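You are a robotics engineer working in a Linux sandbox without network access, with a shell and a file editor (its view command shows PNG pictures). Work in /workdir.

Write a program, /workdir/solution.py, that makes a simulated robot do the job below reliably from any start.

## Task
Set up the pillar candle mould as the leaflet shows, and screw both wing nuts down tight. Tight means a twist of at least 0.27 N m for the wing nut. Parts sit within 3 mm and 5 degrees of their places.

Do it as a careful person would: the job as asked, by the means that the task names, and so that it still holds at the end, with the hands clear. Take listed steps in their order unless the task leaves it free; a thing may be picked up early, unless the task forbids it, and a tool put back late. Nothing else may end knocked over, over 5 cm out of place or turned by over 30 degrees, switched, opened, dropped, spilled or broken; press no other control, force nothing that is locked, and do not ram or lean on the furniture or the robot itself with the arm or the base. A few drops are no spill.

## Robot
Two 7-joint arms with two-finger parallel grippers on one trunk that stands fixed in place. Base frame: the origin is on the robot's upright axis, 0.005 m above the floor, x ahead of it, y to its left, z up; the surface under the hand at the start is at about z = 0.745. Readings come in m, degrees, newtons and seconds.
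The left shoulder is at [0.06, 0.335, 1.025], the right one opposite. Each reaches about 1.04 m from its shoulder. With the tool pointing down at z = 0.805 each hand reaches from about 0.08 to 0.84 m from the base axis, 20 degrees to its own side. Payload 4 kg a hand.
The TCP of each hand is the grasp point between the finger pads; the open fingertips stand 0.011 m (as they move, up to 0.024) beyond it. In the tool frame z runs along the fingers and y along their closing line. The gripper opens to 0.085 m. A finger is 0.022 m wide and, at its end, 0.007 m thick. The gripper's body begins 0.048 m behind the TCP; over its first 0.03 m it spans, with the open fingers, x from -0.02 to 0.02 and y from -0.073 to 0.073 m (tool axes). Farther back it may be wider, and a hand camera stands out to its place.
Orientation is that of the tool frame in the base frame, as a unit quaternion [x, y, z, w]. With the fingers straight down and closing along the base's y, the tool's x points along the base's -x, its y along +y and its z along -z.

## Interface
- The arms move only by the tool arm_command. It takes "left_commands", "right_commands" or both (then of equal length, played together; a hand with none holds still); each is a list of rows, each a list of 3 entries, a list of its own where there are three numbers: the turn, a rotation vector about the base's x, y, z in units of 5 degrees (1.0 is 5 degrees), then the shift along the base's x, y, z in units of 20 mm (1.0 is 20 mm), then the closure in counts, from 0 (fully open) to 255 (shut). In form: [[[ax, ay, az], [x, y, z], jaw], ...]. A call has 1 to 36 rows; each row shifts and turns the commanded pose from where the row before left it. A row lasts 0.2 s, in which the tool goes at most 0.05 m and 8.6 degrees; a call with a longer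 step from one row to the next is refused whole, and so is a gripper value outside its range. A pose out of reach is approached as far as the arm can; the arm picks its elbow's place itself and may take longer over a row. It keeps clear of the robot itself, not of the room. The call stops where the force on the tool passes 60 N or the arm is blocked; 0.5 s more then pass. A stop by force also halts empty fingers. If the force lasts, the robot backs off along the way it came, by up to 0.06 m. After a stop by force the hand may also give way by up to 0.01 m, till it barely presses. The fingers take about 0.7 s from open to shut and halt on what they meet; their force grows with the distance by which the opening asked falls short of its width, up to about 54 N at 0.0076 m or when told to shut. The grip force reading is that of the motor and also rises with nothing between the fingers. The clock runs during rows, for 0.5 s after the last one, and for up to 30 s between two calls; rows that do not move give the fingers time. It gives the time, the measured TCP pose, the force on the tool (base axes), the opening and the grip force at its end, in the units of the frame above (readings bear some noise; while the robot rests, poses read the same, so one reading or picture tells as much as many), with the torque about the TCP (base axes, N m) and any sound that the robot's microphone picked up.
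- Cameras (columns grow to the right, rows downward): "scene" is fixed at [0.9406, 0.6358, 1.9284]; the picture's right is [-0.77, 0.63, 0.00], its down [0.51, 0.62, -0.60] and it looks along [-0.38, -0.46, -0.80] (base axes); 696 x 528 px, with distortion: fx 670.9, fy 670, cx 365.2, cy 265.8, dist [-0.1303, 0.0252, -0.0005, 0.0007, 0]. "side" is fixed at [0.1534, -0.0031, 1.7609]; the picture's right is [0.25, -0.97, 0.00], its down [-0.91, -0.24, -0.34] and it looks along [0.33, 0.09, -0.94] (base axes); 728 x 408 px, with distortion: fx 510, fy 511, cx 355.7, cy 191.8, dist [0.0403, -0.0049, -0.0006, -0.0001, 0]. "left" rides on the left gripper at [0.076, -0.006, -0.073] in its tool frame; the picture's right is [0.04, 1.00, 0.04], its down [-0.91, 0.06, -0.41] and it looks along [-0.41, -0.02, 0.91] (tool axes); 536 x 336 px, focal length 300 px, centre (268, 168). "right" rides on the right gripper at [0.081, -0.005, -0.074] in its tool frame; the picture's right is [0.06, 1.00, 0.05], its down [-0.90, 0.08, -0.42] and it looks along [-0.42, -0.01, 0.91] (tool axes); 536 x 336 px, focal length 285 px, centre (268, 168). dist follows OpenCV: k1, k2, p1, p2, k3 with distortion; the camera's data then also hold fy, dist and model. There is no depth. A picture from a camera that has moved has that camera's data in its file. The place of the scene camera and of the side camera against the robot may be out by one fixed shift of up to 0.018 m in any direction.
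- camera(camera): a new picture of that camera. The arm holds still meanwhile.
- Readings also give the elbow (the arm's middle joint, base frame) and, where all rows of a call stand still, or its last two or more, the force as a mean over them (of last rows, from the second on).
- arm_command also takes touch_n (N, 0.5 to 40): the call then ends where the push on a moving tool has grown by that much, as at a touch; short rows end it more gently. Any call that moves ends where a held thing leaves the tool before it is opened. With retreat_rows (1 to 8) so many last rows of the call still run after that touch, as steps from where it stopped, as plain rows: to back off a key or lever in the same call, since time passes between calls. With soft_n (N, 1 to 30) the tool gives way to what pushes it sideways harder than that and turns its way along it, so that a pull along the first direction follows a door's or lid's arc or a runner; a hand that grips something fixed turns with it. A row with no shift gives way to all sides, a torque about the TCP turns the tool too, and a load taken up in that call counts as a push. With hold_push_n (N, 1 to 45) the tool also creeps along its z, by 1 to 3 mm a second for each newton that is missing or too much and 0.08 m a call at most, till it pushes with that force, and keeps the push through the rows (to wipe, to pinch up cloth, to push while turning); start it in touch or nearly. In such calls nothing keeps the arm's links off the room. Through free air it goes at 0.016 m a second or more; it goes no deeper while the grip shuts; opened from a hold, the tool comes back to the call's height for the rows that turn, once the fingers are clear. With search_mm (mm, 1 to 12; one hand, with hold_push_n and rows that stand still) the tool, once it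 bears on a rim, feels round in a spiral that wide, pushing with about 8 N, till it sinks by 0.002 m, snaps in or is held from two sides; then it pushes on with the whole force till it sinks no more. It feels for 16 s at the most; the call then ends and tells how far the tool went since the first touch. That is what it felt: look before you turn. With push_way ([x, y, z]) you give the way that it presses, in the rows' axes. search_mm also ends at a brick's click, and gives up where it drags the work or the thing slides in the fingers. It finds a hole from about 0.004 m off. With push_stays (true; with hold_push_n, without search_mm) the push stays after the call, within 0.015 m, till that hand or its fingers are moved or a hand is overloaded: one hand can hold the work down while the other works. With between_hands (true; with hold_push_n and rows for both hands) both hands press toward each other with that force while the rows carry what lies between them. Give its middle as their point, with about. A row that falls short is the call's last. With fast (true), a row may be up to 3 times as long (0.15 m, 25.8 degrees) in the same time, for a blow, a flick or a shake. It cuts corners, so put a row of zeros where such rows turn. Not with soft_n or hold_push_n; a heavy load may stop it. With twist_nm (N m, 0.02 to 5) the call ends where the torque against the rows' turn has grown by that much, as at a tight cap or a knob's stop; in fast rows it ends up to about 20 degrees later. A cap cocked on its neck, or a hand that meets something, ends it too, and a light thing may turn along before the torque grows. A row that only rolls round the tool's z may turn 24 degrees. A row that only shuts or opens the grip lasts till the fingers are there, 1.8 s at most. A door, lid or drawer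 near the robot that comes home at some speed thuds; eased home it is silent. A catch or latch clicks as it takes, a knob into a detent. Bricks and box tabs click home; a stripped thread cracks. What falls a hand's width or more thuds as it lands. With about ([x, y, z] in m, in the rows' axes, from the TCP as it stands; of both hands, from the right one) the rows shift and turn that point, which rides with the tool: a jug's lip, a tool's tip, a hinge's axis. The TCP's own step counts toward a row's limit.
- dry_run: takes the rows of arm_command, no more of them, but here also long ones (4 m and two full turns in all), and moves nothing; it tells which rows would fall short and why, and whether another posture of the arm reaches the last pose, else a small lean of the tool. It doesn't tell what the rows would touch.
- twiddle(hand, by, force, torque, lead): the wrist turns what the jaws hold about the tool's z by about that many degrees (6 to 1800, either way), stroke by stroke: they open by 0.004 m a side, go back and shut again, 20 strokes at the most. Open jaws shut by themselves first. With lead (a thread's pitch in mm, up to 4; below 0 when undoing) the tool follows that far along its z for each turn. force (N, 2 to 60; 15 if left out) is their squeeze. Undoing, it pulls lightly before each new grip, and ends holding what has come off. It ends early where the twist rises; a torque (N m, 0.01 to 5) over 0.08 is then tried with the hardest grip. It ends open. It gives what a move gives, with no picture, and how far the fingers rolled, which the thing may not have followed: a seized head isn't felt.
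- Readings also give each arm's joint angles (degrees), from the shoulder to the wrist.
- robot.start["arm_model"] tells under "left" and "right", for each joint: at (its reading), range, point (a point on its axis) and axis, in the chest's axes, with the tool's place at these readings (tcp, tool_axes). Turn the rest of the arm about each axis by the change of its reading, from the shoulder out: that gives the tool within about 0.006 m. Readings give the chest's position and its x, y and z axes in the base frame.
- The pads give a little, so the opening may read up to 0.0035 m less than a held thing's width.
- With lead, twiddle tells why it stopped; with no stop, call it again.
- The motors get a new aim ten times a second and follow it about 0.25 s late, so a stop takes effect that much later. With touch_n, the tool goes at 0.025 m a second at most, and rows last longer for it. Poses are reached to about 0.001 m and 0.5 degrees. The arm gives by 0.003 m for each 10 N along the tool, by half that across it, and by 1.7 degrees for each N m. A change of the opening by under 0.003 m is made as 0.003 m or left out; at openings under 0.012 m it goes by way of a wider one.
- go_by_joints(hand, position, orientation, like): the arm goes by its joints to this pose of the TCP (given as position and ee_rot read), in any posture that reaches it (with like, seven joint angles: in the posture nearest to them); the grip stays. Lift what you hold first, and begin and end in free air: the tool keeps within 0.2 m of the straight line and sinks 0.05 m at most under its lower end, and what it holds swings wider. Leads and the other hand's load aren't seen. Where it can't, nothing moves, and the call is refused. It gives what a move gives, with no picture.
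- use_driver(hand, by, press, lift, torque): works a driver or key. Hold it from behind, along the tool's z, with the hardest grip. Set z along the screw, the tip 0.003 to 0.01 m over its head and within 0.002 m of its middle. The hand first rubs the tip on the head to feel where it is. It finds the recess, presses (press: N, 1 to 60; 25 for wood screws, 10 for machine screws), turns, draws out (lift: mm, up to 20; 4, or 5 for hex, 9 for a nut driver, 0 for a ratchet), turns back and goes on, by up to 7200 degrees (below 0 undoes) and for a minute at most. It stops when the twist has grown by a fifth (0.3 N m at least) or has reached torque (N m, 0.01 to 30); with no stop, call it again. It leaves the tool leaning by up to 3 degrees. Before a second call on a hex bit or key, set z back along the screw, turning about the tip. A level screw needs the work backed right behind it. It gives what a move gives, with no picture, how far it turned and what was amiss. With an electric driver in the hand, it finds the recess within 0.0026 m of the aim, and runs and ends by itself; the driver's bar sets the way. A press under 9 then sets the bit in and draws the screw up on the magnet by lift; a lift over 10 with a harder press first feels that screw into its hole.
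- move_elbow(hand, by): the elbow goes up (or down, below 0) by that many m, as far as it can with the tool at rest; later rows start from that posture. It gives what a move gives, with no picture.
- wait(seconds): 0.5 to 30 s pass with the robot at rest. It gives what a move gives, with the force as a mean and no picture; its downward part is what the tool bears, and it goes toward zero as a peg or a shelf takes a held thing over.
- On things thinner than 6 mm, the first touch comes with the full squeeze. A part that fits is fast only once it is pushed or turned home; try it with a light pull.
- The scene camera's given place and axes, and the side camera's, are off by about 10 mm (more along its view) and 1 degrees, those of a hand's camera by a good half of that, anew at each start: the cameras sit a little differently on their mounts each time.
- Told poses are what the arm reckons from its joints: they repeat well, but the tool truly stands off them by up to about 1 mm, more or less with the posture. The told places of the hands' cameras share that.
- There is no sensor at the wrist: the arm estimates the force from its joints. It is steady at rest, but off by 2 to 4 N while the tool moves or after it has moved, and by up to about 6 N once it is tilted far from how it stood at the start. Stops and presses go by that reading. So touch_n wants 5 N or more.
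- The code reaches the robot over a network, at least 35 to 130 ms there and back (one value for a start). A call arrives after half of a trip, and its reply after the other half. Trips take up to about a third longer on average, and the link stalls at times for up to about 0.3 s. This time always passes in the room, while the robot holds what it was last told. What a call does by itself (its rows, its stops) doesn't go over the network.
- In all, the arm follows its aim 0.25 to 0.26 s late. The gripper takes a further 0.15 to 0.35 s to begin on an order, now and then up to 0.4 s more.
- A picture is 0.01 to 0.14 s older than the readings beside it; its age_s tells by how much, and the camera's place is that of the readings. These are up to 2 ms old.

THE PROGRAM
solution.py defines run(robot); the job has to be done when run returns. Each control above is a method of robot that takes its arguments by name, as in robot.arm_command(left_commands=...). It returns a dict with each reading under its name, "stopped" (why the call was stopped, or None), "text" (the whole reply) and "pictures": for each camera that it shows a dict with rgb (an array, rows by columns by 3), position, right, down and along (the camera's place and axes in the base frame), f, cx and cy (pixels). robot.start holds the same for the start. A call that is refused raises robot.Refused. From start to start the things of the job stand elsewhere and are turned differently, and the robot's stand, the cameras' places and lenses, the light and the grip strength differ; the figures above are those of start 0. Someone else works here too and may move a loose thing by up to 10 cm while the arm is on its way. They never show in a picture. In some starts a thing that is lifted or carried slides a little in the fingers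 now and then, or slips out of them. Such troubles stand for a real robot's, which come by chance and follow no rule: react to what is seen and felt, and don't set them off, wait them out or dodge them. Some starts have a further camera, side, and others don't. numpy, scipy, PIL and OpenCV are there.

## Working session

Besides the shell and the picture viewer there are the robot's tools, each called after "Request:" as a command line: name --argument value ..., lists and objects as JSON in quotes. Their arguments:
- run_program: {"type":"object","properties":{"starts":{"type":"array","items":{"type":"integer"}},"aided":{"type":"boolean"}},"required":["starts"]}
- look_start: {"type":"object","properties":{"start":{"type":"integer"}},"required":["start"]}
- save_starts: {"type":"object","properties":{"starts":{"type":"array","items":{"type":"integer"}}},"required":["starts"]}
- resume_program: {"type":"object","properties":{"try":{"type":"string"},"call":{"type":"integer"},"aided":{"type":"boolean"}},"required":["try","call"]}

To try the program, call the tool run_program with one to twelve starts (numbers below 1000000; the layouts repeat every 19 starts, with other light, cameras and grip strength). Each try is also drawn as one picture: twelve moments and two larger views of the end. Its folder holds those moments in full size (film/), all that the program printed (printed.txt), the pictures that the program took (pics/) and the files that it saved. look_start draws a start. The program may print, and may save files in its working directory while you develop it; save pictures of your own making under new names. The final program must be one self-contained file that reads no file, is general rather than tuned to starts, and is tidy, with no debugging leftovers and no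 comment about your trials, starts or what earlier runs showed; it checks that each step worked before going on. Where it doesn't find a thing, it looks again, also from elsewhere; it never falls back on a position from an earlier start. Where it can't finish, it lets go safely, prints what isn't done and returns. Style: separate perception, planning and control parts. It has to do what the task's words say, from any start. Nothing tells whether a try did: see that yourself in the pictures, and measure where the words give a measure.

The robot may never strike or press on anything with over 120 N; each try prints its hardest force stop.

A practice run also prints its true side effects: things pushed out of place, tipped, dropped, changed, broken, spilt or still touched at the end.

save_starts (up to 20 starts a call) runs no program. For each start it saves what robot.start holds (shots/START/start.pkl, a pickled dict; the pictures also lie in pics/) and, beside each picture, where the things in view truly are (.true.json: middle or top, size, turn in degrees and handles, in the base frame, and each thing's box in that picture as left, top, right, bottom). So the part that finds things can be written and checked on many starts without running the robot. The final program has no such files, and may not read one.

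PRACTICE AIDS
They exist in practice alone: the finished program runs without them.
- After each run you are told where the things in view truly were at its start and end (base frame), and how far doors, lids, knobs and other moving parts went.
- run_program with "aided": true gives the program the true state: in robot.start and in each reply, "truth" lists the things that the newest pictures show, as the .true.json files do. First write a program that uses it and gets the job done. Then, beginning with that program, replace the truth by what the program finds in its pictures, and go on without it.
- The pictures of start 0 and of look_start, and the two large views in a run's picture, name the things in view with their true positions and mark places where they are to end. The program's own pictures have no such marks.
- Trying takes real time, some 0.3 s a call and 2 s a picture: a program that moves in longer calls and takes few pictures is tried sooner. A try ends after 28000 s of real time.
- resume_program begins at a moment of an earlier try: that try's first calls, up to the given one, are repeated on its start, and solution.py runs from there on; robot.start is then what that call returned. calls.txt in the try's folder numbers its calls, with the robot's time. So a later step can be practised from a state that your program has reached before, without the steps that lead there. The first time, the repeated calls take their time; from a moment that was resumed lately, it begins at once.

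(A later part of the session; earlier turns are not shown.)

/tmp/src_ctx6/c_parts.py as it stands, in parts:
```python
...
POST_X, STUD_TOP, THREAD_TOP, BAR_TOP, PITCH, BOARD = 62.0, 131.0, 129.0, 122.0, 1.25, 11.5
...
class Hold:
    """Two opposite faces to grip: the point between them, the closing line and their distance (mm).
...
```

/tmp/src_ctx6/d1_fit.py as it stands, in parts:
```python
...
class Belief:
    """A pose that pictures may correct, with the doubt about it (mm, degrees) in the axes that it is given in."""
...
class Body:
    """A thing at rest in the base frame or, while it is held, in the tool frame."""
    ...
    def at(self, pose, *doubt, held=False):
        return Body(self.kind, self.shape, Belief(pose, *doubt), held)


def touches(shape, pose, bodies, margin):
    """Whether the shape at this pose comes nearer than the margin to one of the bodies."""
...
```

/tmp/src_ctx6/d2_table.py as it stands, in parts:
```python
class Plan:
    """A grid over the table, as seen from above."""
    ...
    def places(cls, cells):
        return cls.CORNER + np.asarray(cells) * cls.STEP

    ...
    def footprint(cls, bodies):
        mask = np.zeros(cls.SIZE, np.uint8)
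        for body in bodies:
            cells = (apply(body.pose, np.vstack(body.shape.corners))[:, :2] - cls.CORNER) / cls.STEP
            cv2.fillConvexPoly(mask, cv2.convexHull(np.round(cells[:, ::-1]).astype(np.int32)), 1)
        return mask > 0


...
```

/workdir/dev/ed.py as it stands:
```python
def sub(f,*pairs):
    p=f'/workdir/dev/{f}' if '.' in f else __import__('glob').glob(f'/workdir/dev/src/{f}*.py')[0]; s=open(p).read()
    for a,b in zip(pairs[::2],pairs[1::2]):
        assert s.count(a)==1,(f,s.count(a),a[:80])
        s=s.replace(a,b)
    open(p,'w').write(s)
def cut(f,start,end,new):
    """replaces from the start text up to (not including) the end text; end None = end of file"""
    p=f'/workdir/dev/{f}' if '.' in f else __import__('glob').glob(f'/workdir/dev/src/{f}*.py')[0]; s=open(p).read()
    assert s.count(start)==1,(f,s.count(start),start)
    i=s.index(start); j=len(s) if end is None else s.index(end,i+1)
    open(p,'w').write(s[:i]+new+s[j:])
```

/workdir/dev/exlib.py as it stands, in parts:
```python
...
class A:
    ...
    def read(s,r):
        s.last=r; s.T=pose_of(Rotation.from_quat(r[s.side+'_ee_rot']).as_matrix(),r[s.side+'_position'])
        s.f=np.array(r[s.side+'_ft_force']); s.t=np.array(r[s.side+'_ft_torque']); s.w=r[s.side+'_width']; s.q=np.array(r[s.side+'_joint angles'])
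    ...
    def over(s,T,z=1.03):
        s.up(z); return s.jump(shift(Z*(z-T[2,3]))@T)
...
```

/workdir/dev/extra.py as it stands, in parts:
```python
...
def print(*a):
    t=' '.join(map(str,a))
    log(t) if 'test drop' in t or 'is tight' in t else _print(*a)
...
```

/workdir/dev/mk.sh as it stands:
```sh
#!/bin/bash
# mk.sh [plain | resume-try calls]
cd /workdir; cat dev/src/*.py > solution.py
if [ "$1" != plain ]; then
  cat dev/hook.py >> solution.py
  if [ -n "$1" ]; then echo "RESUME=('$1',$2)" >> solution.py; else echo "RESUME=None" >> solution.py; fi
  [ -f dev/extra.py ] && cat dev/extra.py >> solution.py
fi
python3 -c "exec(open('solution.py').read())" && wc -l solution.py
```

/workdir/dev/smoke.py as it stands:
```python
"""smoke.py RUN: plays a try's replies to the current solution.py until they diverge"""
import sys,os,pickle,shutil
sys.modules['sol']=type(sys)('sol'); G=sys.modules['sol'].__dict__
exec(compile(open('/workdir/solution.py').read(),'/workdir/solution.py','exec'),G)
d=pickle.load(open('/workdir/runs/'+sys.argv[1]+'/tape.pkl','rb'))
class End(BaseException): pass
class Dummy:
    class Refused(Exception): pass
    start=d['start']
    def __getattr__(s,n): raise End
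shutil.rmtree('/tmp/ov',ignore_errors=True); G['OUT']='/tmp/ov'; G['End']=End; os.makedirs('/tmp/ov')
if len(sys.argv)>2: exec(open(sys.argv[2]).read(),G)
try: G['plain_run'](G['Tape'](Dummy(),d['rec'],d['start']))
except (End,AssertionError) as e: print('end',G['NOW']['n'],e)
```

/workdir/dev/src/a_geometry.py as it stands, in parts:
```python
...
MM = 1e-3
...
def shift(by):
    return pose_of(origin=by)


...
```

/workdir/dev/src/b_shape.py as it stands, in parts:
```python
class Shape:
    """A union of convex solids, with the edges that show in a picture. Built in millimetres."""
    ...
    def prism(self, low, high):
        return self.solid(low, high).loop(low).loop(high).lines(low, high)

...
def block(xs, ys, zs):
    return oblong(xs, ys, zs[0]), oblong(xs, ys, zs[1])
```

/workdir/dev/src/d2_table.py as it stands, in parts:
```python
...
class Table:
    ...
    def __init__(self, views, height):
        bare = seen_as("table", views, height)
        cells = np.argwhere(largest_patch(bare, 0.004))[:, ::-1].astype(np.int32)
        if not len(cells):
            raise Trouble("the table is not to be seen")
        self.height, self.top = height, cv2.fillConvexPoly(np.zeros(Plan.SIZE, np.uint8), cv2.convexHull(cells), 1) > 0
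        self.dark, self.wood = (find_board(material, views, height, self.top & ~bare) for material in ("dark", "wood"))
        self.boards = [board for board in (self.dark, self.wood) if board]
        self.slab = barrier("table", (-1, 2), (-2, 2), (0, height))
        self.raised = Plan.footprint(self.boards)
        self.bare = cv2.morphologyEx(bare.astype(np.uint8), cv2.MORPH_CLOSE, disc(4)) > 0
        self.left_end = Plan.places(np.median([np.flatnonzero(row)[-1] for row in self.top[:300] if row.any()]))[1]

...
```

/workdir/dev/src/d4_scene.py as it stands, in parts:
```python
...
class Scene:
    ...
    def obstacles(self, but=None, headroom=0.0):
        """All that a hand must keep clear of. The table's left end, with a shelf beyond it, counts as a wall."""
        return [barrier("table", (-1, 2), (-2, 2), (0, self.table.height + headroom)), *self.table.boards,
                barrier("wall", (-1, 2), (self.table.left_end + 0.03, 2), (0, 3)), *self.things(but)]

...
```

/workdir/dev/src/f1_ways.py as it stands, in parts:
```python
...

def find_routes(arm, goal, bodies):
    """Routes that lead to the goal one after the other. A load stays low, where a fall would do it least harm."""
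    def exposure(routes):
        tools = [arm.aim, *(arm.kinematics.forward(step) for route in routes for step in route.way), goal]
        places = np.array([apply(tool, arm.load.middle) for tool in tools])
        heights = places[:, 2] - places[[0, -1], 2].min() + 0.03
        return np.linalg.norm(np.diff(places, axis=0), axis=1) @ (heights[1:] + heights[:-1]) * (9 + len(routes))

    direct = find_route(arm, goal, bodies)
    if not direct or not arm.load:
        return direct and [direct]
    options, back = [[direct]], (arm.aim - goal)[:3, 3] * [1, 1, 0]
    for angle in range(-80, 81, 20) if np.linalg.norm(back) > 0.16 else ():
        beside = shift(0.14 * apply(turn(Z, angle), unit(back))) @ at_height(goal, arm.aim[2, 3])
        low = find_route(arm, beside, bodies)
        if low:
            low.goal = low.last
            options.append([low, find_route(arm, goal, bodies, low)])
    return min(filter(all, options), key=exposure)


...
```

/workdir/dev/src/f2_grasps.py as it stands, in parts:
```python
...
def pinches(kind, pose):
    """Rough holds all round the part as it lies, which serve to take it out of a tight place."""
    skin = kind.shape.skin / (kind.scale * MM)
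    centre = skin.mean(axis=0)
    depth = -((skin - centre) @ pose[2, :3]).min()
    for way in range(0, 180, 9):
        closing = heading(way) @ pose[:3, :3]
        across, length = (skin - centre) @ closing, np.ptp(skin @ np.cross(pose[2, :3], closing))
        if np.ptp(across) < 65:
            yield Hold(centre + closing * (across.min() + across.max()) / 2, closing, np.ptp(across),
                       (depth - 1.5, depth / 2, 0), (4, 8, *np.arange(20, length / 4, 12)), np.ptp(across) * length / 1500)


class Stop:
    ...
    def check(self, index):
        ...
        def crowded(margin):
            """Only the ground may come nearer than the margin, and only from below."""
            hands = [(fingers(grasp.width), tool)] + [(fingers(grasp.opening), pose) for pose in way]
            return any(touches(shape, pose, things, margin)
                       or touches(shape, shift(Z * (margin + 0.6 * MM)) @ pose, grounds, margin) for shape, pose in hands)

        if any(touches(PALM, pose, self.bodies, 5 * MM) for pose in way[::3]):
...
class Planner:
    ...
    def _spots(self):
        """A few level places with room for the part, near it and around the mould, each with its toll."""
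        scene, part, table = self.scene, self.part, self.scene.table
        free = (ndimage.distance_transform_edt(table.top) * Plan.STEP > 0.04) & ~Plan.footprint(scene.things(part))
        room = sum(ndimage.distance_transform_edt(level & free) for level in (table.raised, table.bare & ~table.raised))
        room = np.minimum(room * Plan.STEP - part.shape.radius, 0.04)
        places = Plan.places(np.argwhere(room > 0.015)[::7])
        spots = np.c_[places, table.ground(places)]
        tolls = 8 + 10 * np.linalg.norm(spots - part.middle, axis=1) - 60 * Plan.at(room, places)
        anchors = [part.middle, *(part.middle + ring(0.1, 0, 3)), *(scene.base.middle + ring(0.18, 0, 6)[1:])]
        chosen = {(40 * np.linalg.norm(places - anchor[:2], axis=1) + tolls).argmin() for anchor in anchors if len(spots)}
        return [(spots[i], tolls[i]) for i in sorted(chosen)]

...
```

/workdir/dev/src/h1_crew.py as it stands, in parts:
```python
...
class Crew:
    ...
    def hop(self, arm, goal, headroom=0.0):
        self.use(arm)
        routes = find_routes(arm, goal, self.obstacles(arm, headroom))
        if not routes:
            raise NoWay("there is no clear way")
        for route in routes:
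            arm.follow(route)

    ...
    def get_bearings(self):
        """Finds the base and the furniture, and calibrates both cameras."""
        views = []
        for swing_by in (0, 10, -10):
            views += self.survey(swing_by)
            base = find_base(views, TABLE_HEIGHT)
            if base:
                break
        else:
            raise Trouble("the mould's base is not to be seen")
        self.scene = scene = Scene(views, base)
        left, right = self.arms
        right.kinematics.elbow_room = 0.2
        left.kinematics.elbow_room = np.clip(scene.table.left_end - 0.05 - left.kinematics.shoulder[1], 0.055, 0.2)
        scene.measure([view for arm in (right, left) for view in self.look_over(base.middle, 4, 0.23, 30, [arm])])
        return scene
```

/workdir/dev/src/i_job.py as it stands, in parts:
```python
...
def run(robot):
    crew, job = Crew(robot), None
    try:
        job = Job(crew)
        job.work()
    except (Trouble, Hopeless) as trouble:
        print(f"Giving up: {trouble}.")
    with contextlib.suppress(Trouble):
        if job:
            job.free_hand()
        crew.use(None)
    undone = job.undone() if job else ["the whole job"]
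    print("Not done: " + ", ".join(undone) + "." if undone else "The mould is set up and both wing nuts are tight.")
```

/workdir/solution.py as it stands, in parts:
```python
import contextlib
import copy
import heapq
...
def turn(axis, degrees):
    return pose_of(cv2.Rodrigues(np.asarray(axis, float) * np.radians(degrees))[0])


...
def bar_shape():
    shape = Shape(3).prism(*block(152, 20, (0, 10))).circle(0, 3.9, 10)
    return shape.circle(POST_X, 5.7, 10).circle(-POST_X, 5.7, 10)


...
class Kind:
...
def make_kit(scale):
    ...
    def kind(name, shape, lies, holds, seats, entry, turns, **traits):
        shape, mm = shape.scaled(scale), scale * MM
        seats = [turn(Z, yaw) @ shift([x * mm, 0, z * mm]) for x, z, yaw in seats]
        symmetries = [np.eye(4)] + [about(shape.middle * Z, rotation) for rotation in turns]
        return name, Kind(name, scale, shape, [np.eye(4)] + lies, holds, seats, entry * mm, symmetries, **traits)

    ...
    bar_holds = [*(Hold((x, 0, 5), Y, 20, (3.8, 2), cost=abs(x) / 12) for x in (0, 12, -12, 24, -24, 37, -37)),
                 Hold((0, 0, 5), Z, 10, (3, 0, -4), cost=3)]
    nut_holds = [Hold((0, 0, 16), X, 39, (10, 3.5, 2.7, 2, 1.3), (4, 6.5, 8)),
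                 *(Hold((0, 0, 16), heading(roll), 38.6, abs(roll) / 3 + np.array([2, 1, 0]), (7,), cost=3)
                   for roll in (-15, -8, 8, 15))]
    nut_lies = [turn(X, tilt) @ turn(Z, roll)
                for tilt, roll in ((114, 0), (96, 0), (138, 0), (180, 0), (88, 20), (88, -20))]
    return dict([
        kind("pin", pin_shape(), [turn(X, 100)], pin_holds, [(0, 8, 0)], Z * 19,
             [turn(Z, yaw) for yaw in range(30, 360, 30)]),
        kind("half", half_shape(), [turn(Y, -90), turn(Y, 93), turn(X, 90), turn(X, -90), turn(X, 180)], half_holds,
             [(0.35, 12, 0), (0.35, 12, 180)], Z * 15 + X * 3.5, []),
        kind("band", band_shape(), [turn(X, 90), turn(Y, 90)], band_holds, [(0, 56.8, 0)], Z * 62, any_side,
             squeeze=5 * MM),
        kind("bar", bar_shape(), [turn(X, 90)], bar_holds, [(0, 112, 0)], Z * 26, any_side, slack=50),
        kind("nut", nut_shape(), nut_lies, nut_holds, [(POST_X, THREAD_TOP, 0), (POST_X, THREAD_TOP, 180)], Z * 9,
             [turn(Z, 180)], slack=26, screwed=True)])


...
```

View /workdir/view/c57.png

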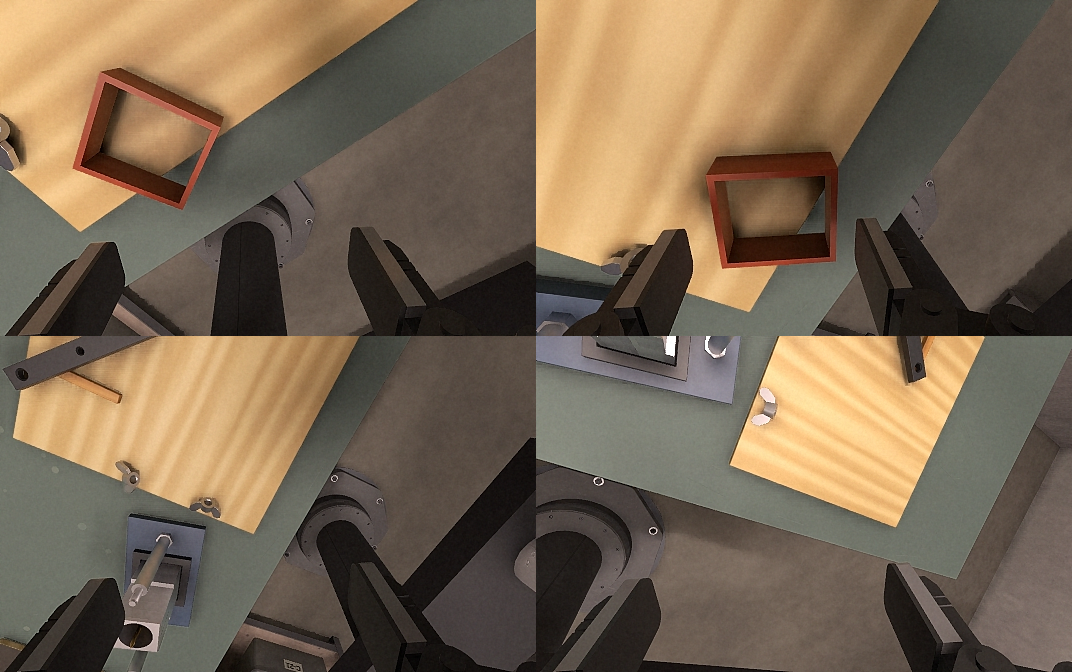

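```bash
cd /workdir/dev; cat > /tmp/e.py <<'E'
from ed import *
sub('d2','''        self.raised = Plan.footprint(self.boards)
''','''        self.raised, self.from_edge = Plan.footprint(self.boards), ndimage.distance_transform_edt(self.top) * Plan.STEP
''')
sub('f2','(ndimage.distance_transform_edt(table.top) * Plan.STEP > 0.04)','(table.from_edge > 0.04)')
sub('f1','''def find_routes(arm, goal, bodies):
    """Routes that lead to the goal one after the other. A load stays low, where a fall would do it least harm."""''',
'''def find_routes(arm, goal, bodies, table):
    """Routes that lead to the goal one after the other. A load is kept low and away from the table's edge."""''',
'''        heights = places[:, 2] - places[[0, -1], 2].min() + 0.03
        return np.linalg.norm(np.diff(places, axis=0), axis=1) @ (heights[1:] + heights[:-1]) * (9 + len(routes))
''','''        harm = places[:, 2] - places[[0, -1], 2].min() + 0.03
        harm *= np.interp(Plan.at(table.from_edge, places), (0, 0.04, 0.1), (10, 3, 1))
        return np.linalg.norm(np.diff(places, axis=0), axis=1) @ (harm[1:] + harm[:-1]) * (9 + len(routes))
''')
sub('h1','self.obstacles(arm, headroom))\n        if not routes','self.obstacles(arm, headroom), self.scene.table)\n        if not routes','scene.table.left_end - 0.05 -','scene.table.left_end - 0.075 -')
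E
PYTHONPATH=. python3 /tmp/e.py; cd ..; p(){ awk -v a=$2 -v b=$3 '{ if (substr($1,1,1)=="#") n=substr($1,2)+0; if (n>=a && n<=b) print }' runs/029_start$1/ov/log.txt | grep -v "stock \[\]" | cut -c1-170; }; echo == 60; p 60 425 510; echo == 67; p 67 66 110; echo == 71; p 71 440 540;  echo == 59; p 59 395 470; echo == 70; p 70 1173 1301
```

```text
== 60
#425 706s relocate bar 0.89 2 moved [-0.6 1.4 2.6] err [0.7 0.2 -0.7] t0/0
#425 706s plan right w19.0 lean 0>0 seat 0 to [544.4 -130.1 862.3] t0 0s
#429 712s confirm True 0.81 [0. -0.1 0.] err [0.7 0.1 -0.7] t0/0
#432 715s pick w18.7 [-0.1 -0.1 0.3]
#435 720s CHAOS bar [577.6 -326.3 869.8]
#436 721s !! heard:thud
Setback: test drop bar.
#447 733s stock ['bar [627.7 -253.1] t9']
#455 746s relocate bar 0.88 2 moved [0.3 0.2 1.] err [1. 0.1 -0.] t7/7
#455 746s plan right w19.0 lean 7>0 seat 0 to [544.3 -130.2 862.7] t0 0s
#459 754s confirm False 0.01 [0. 0. 0.] err [-39. -56.9 8.] t7/0
#459 754s pick w28.8 [0.2 -0.5 -19.1]
Setback: the bar is no longer where it was.
#474 770s relocate bar 0.48 2 moved [33. 60.5 -4.2] err [-6. 3.6 3.8] t86/0
#477 774s relocate bar 0.52 3 moved [35.4 60.9 -5.2] err [-3.7 4. 2.8] t79/0
#477 774s plan right rough w15.0 lean 1>1 seat None to [754.6 -451.3 765.6] t79 1s
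#481 789s confirm False 0.14 [0. 0. 0.] err [-3.7 4. 2.8] t79/0
#481 789s pick w25.6 [0. -0.1 -31.5]
Setback: the bar is no longer where it was.
#497 812s relocate bar 0.83 2 moved [3.6 -4.3 -3.9] err [-0. -0.4 -1.2] t0/0
#497 812s plan right w19.0 lean 0>0 seat 0 to [544.4 -131. 862.8] t0 0s
#501 818s confirm True 0.80 [0.1 0.4 0.2] err [0. 0. -0.9] t0/0
#504 821s pick w18.7 [-0.4 0.4 0.]
#509 829s load bar 0.76 [-0. -0. -0.1] [-0. 0.2 -0.1] err [0.7 -0. -1.] t0/0
#509 829s mould True 0.78 [0.2 0. -0.5] 0.1 err [0.5 0.2 -1.3]
== 67
#66 136s pick w4.0 [0.3 0.1 0.2]
#70 142s CHAOS pin [365.3 -16.5 795.7]
Setback: test drop pin.
#81 154s stock ['pin [378.5 7.2] t4']
#87 160s seat False pin 0.60 [38.2 74.4 -3.7] err [11.2 0.6 0.7] t8/18 mould True 0.80 [-0.2 0. -0.1] 0.0 err [0.1 -0.6 -0.6]
#87 160s relocate pin 0.69 2 moved [-5.4 1.2 2.] err [10.1 0.5 0.8] t9/18
#87 160s plan right w4.1 lean 9>0 seat 0 to [441.1 -41.6 756.] t0 0s
#93 169s confirm False 0.41 [0. 0. 0.] err [10.1 0.5 0.8] t9/18
#93 169s pick w14.4 [0.2 0.1 -52.7]
Setback: the pin is no longer where it was.
#107 183s seat False pin 0.69 [38.9 79. -2.4] err [7.2 2.1 1.6] t12/18 mould True 0.80 [-0.1 -0.5 -0.4] -0.1 err [0.4 -0.7 -1.]
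#107 183s relocate pin 0.75 2 moved [-5.4 0.9 1.1] err [4.7 1.3 1.9] t14/18
#107 183s plan left w4.1 lean 14>0 seat 0 to [441.4 -41.7 755.6] t0 0s
== 71
#440 684s pick w20.4 [0.3 0.1 -0.3]
#443 691s CHAOS bar [514.6 -124.9 887.7]
#444 692s !! heard:thud
Setback: test drop bar.
#454 706s stock ['bar [589.6 -63.] t0']
#460 715s relocate bar 0.78 2 moved [-0.1 0.5 -1.] err [-0.5 -0.5 -0.6] t0/0
#460 715s plan right rough w31.2 lean 15>15 seat None to [498. -208. 756.3] t0 3s
#465 726s confirm True 0.84 [-0.2 0.5 0.1] err [-0.7 0. -0.5] t0/0
#472 736s pick w85.1 [-30.9 0.1 -151.2]
Setback: the fingers did not get the bar.
#485 754s relocate bar 0.80 2 moved [-0.4 4. -0.] err [-0.1 -0.9 -0.6] t0/0
#485 754s plan left w20.4 lean 8>8 seat 0 to [524.6 68.1 859.4] t0 0s
#492 772s confirm True 0.61 [-0.2 0.6 0.] err [-0.3 -0.3 -0.5] t0/0
#497 778s pick w20.4 [-0.5 -0.1 1.4]
#502 791s load bar 0.82 [0.2 -0. 0.1] [-0. -0.3 -0.1] err [-0.2 -0.2 0.1] t0/0
#502 791s mould True 0.65 [-0.4 -0.1 -0.3] 0.1 err [-0.1 -0.1 -0.9]
#504 795s feel True [0.4 -0. 4.] f [-1.2 2.5 1.9]
#514 806s seat True bar 0.79 [-0.7 -0.4 0.2] err [0.4 -0.2 0.5] t1/0 mould True 0.82 [0.3 0.2 0.1] -0.0 err [-0.4 -0.1 -0.8] pin 0.67 half 0.71 half 0.78 band 0.77
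A bar is in its seat.
#520 814s relocate nut 0.15 2 moved [2.5 -6.7 -1.] err [-6.1 14.2 -1.4] t110/97
Setback: the nut is not where it was thought to be.
#527 823s stock ['nut [613.6 -123.8] t98']
#533 832s relocate nut 0.68 2 moved [0.1 0.2 -0.7] err [0.6 -0. 0.6] t97/97
#533 832s plan left rough w36.4 lean 3>3 seat None to [465.2 -167.4 764.9] t97 5s
#539 847s confirm True 0.75 [-0. 0. 0.2] err [0.6 -0. 0.8] t98/97
== 59
#406 660s relocate half 0.69 2 moved [0.5 0.3 0.2] err [0.5 0.3 0.4] t0/0
#406 660s plan right w48.4 lean 0>0 seat 0 to [551.3 136.3 760.3] t0 0s
#413 674s confirm True 0.73 [0.5 0.1 -0.] err [0.9 0.4 0.3] t0/0
#416 680s pick w48.4 [-0.3 -0.7 0.6]
#421 690s load half 0.75 [0.1 0.1 -0.3] [0. 0.3 0.] err [0.8 0.3 0.5] t0/0
#421 690s mould True 0.70 [0.6 -0.3 0.5] 0.0 err [0.7 0.2 0.1]
#423 693s feel True [-0. -0.1 4.1] f [-1.6 -0.9 -0.1]
#435 706s seat True half 0.74 [-0.2 0.3 0.2] err [0.7 0.2 1.] t0/0 mould True 0.83 [-0.1 -0.2 -0.3] 0.1 err [0.7 -0. -0.2] pin 0.72 half 0.82
A half is in its seat.
#443 719s relocate band 0.20 2 moved [28.6 -6.4 16.8] err [-35.4 20.9 17.1] t89/0
Setback: the band is not where it was thought to be.
#450 728s stock ['band [510.7 -161.] t0']
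#456 734s relocate band 0.81 2 moved [-0.3 -0.1 0.2] err [0.3 -0. 0.3] t0/0
#456 734s plan right w55.3 lean 0>0 seat 0 to [551.7 136. 803.9] t0 1s
#462 747s confirm True 0.85 [-0.1 0. -0.3] err [0.3 0. -0.] t0/0
#465 751s pick w55.3 [-0.3 0.1 0.2]
#467 755s CHAOS band [498.5 -122. 778.1]
Setback: test drop band.
== 70
#1173 1908s relocate bar 0.21 4 moved [-18.3 -58.9 2.1] err [48.2 124.3 -47.1] t87/51
Setback: the bar is not where it was thought to be.
#1263 2047s stock ['bar [508.9 -255.1] t5']
#1269 2058s relocate bar 0.59 2 moved [23.1 59.8 40.6] err [1. 1.7 -1.7] t45/51
#1269 2058s plan right w19.1 lean 45>0 seat 0 to [524.6 -129. 866.2] t0 0s
#1274 2068s confirm True 0.52 [-0.4 0.2 -0.2] err [0.6 1.9 -1.9] t47/51
#1277 2072s pick w19.3 [0.5 0.6 0.2]
#1282 2086s load bar 0.74 [0. -0.2 -2.7] [-0. -3.4 0.3] err [0.7 -1. 0.5] t4/4
#1282 2086s mould True 0.82 [-0.5 0.2 0.] 0.1 err [0.4 -0.6 0.3]
#1284 2089s feel True [-0.2 -0.3 3.7] f [0.4 1.5 -0.2]
#1294 2102s seat True bar 0.75 [-0.2 -0. 0.8] err [0.4 -0.6 0.6] t0/0 mould True 0.77 [0.1 -0. -0.1] 0.0 err [0.4 -0.5 0.2] pin 0.28 half 0.71 half 0.72 band 0.67
A bar is in its seat.
#1300 2109s relocate nut 0.64 2 moved [-0.4 -0.2 -0.7] err [0.5 -1. -0.3] t113/114
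#1300 2109s plan right w37.2 lean 23>64 seat None to [569.4 -560. 762.8] t26 3s
#1301 2115s pick w47.2 [-29.1 -62.5 -9.5]
Traceback (most recent call last):
  File "solution.py", line 2386, in run
    try: plain_run(tape)
         ~~~~~~~~~^^^^^^
  File "solution.py", line 2272, in run
    job.work()
    ~~~~~~~~^^
  File "solution.py", line 2147, in work
    step()
    ~~~~^^
  File "solution.py", line 2186, in advance
    self.move_on(part, views)
    ~~~~~~~~~~~~^^^^^^^^^^^^^
  File "solution.py", line 2243, in move_on
    handler.pick(views)
    ~~~~~~~~~~~~^^^^^^^
  File "solution.py", line 2330, in <lambda>
    old=getattr(cls,name); setattr(cls,name,lambda *a,**k:f(old,*a,**k))
                                                          ~^^^^^^^^^^^^
  File "solution.py", line 2395, in _
    old(s,views); k=s.kind.name
    ~~~^^^^^^^^^
  File "solution.py", line 2330, in <lambda>
    old=getattr(cls,name); setattr(cls,name,lambda *a,**k:f(old,*a,**k))
                                                          ~^^^^^^^^^^^^
  File "solution.py", line 2373, in _
    try: old(s,views)
         ~~~^^^^^^^^^
  File "solution.py", line 1921, in pick
    self.crew.travel(arm, part.pose @ grasp.tool @ back)
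    ~~~~~~~~~~~~~~~~^^^^^^^^^^^^^^^^^^^^^^^^^^^^^^^^^^^^
  File "solution.py", line 1866, in travel
    self.hop(arm, goal)
    ~~~~~~~~^^^^^^^^^^^
  File "solution.py", line 1861, in hop
    arm.follow(route)
    ~~~~~~~~~~^^^^^^^
  File "solution.py", line 2330, in <lambda>
    old=getattr(cls,name); setattr(cls,name,lambda *a,**k:f(old,*a,**k))
                                                          ~^^^^^^^^^^^^
  File "solution.py", line 2413, in _
    old(s,route)
    ~~~^^^^^^^^^
  File "solution.py", line 1758, in follow
    self.move(route.first, 0.012 if self.load else 0.03)
    ~~~~~~~~~^^^^^^^^^^^^^^^^^^^^^^^^^^^^^^^^^^^^^^^^^^^
  File "solution.py", line 1728, in move
    self.line(goal, pace)
    ~~~~~~~~~^^^^^^^^^^^^
  File "solution.py", line 1720, in line
    if self._play([np.r_[way, twist_of(goal @ inverse(start))[3:]] / count] * count, **guard):
       ~~~~~~~~~~^^^^^^^^^^^^^^^^^^^^^^^^^^^^^^^^^^^^^^^^^^^^^^^^^^^^^^^^^^^^^^^^^^^^^^^^^^^^
  File "solution.py", line 1711, in _play
    return any(self._note(self.robot.arm_command(**{f"{self.side}_commands": rows[i:i + 36]}, **guard), bool(guard))
  File "solution.py", line 1711, in <genexpr>
    return any(self._note(self.robot.arm_command(**{f"{self.side}_commands": rows[i:i + 36]}, **guard), bool(guard))
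                          ~~~~~~~~~~~~~~~~~~~~~~^^^^^^^^^^^^^^^^^^^^^^^^^^^^^^^^^^^^^^^^^^^^^^^^^^^^^^
  File "solution.py", line 2300, in call
    if len(REC)>1300: raise RuntimeError('too many calls')
                      ^^^^^^^^^^^^^^^^^^^^^^^^^^^^^^^^^^^^
RuntimeError: too many calls

CRASH RuntimeError('too many calls')
#1301 2115s cpu 426.503542787
```

```bash
cd /workdir/dev; rm -f extra.py; cat > /tmp/e.py <<'E'
from ed import *
sub('c_','[turn(X, 100)], pin_holds','[turn(X, 100), turn(X, 18)], pin_holds',
 '''kind("bar", bar_shape(), [turn(X, 90)], bar_holds, [(0, 112, 0)], Z * 26, any_side, slack=50),''',
 '''kind("bar", bar_shape(), [turn(X, 90), turn(Y, 35), turn(Y, 50)], bar_holds, [(0, 112, 0)], Z * 26, any_side,
             slack=50),''')
sub('a_','import contextlib\n','''"""Sets up the pillar candle mould: wick pin, two halves, clamp band, top bar, and two wing nuts screwed tight.

Perception fits models of the parts to the edges in the hand cameras' pictures. Planning chooses views, grasps
and clear ways, with stops on the table where a part has to be turned over. Control moves the arms and feels for
contact. The job goes through the parts in the leaflet's order and looks at each in its seat before it goes on.
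"""

import contextlib
''')
E
PYTHONPATH=. python3 /tmp/e.py; cd ..; dev/mk.sh plain; awk 'length>120{print FILENAME":"FNR": "length": "$0}' dev/src/*.py; python3 -m pyflakes solution.py 2>&1 | head; python3 - <<'E'
import re,ast,collections
s=open('/workdir/solution.py').read(); t=ast.parse(s)
words=collections.Counter(re.findall(r'\w+',s))
for n in ast.walk(t):
    if isinstance(n,(ast.FunctionDef,ast.ClassDef)) and words[n.name]<2: print('unused',n.name)
    if isinstance(n,ast.Name) and isinstance(n.ctx,ast.Store) and words[n.id]<2: print('unused',n.id)
    if isinstance(n,ast.Attribute) and isinstance(n.ctx,ast.Store) and words[n.attr]<2: print('unused',n.attr)
    if isinstance(n,ast.FunctionDef):
        loads={m.id for m in ast.walk(n) if isinstance(m,ast.Name) and isinstance(m.ctx,ast.Load)}
        for m in ast.walk(n):
            if isinstance(m,ast.Name) and isinstance(m.ctx,ast.Store) and m.id not in loads and m.id!='_': print('local',n.name,m.id)
            if isinstance(m,ast.arg) and m.arg not in loads and m.arg not in('self','cls'): print('arg',n.name,m.arg)
print([i+1 for i,l in enumerate(s.split('\n')[3:]) if re.match(r'(def|class|@|# ==)',l) and s.split('\n')[i+2]=='' and s.split('\n')[i+1]!=''], s.count('\n\n\n\n'))
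E
grep -n "^# [A-Z]" solution.py
```

```text
2289 solution.py
dev/src/d2_table.py:95: 122:     return Body("board", Shape(6).prism(*block(*sides / MM, (0, BOARD))), Belief(shift([*middle, height]) @ turn(Z, yaw)))
dev/src/d3_find.py:21: 124:     results = [(row.max() / count, shift(offsets[row.argmax()]) @ pose) for row, count, pose in zip(support, counts, poses)]
dev/src/f2_grasps.py:60: 123:                        (depth - 1.5, depth / 2, 0), (4, 8, *np.arange(20, length / 4, 12)), np.ptp(across) * length / 1500)
dev/src/f2_grasps.py:105: 122:                        or touches(shape, shift(Z * (margin + 0.6 * MM)) @ pose, grounds, margin) for shape, pose in hands)
dev/src/f2_grasps.py:200: 122:         chosen = {(40 * np.linalg.norm(places - anchor[:2], axis=1) + tolls).argmin() for anchor in anchors if len(spots)}
python3.13: No module named pyflakes
unused run
unused __getitem__
[32, 1230, 2134] 0
32:# Geometry: poses are 4 x 4 matrices, lengths metres, angles degrees
247:# Models: the kit, the gripper and the furniture, in millimetres
465:# Perception: shapes are fitted to the edges in the hand cameras' pictures
1230:# Planning: postures, ways, views and grasps
1667:# Control: one arm with its gripper and camera
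2134:# The job
```

```bash
cd /workdir/dev; cat > /tmp/e.py <<'E'
from ed import *
sub('d2','''    return Body("board", Shape(6).prism(*block(*sides / MM, (0, BOARD))), Belief(shift([*middle, height]) @ turn(Z, yaw)))
''','''    shape = Shape(6).prism(*block(*sides / MM, (0, BOARD)))
    return Body("board", shape, Belief(shift([*middle, height]) @ turn(Z, yaw)))
''')
sub('d3','''    results = [(row.max() / count, shift(offsets[row.argmax()]) @ pose) for row, count, pose in zip(support, counts, poses)]
''','''    results = [(row.max() / count, shift(offsets[row.argmax()]) @ pose)
               for row, count, pose in zip(support, counts, poses)]
''')
sub('f2','''        if np.ptp(across) < 65:
            yield Hold(centre + closing * (across.min() + across.max()) / 2, closing, np.ptp(across),
                       (depth - 1.5, depth / 2, 0), (4, 8, *np.arange(20, length / 4, 12)), np.ptp(across) * length / 1500)
''','''        width = np.ptp(across)
        if width < 65:
            yield Hold(centre + closing * (across.min() + width / 2), closing, width, (depth - 1.5, depth / 2, 0),
                       (4, 8, *np.arange(20, length / 4, 12)), width * length / 1500)
''','''            return any(touches(shape, pose, things, margin)
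                       or touches(shape, shift(Z * (margin + 0.6 * MM)) @ pose, grounds, margin) for shape, pose in hands)
''','''            raised = shift(Z * (margin + 0.6 * MM))
            return any(touches(shape, pose, things, margin) or touches(shape, raised @ pose, grounds, margin)
                       for shape, pose in hands)
''','''        chosen = {(40 * np.linalg.norm(places - anchor[:2], axis=1) + tolls).argmin() for anchor in anchors if len(spots)}
''','''        chosen = {(40 * np.linalg.norm(places - anchor[:2], axis=1) + tolls).argmin()
                  for anchor in anchors if len(spots)}
''')
sub('i_','except (Trouble, Hopeless) as trouble:','except (Trouble, Hopeless, robot.Refused) as trouble:','with contextlib.suppress(Trouble):','with contextlib.suppress(Trouble, robot.Refused):')
E
PYTHONPATH=. python3 /tmp/e.py; cd ..; dev/mk.sh; export OMP_NUM_THREADS=1 OPENBLAS_NUM_THREADS=1; python3 dev/smoke.py 026_start42; tail -3 /tmp/ov/log.txt | cut -c1-200
```

```text
2405 solution.py
#82 Setback: the arm fell short of its aim.
end 85 tape diverges at 85: camera arm_command
#81 146s pick w4.1 [-0.5 0.3 0.4]
Setback: the arm fell short of its aim.
#84 158s feel False [-78.1 -389.1 19.5] f [-0.6 1.6 0.2]
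```

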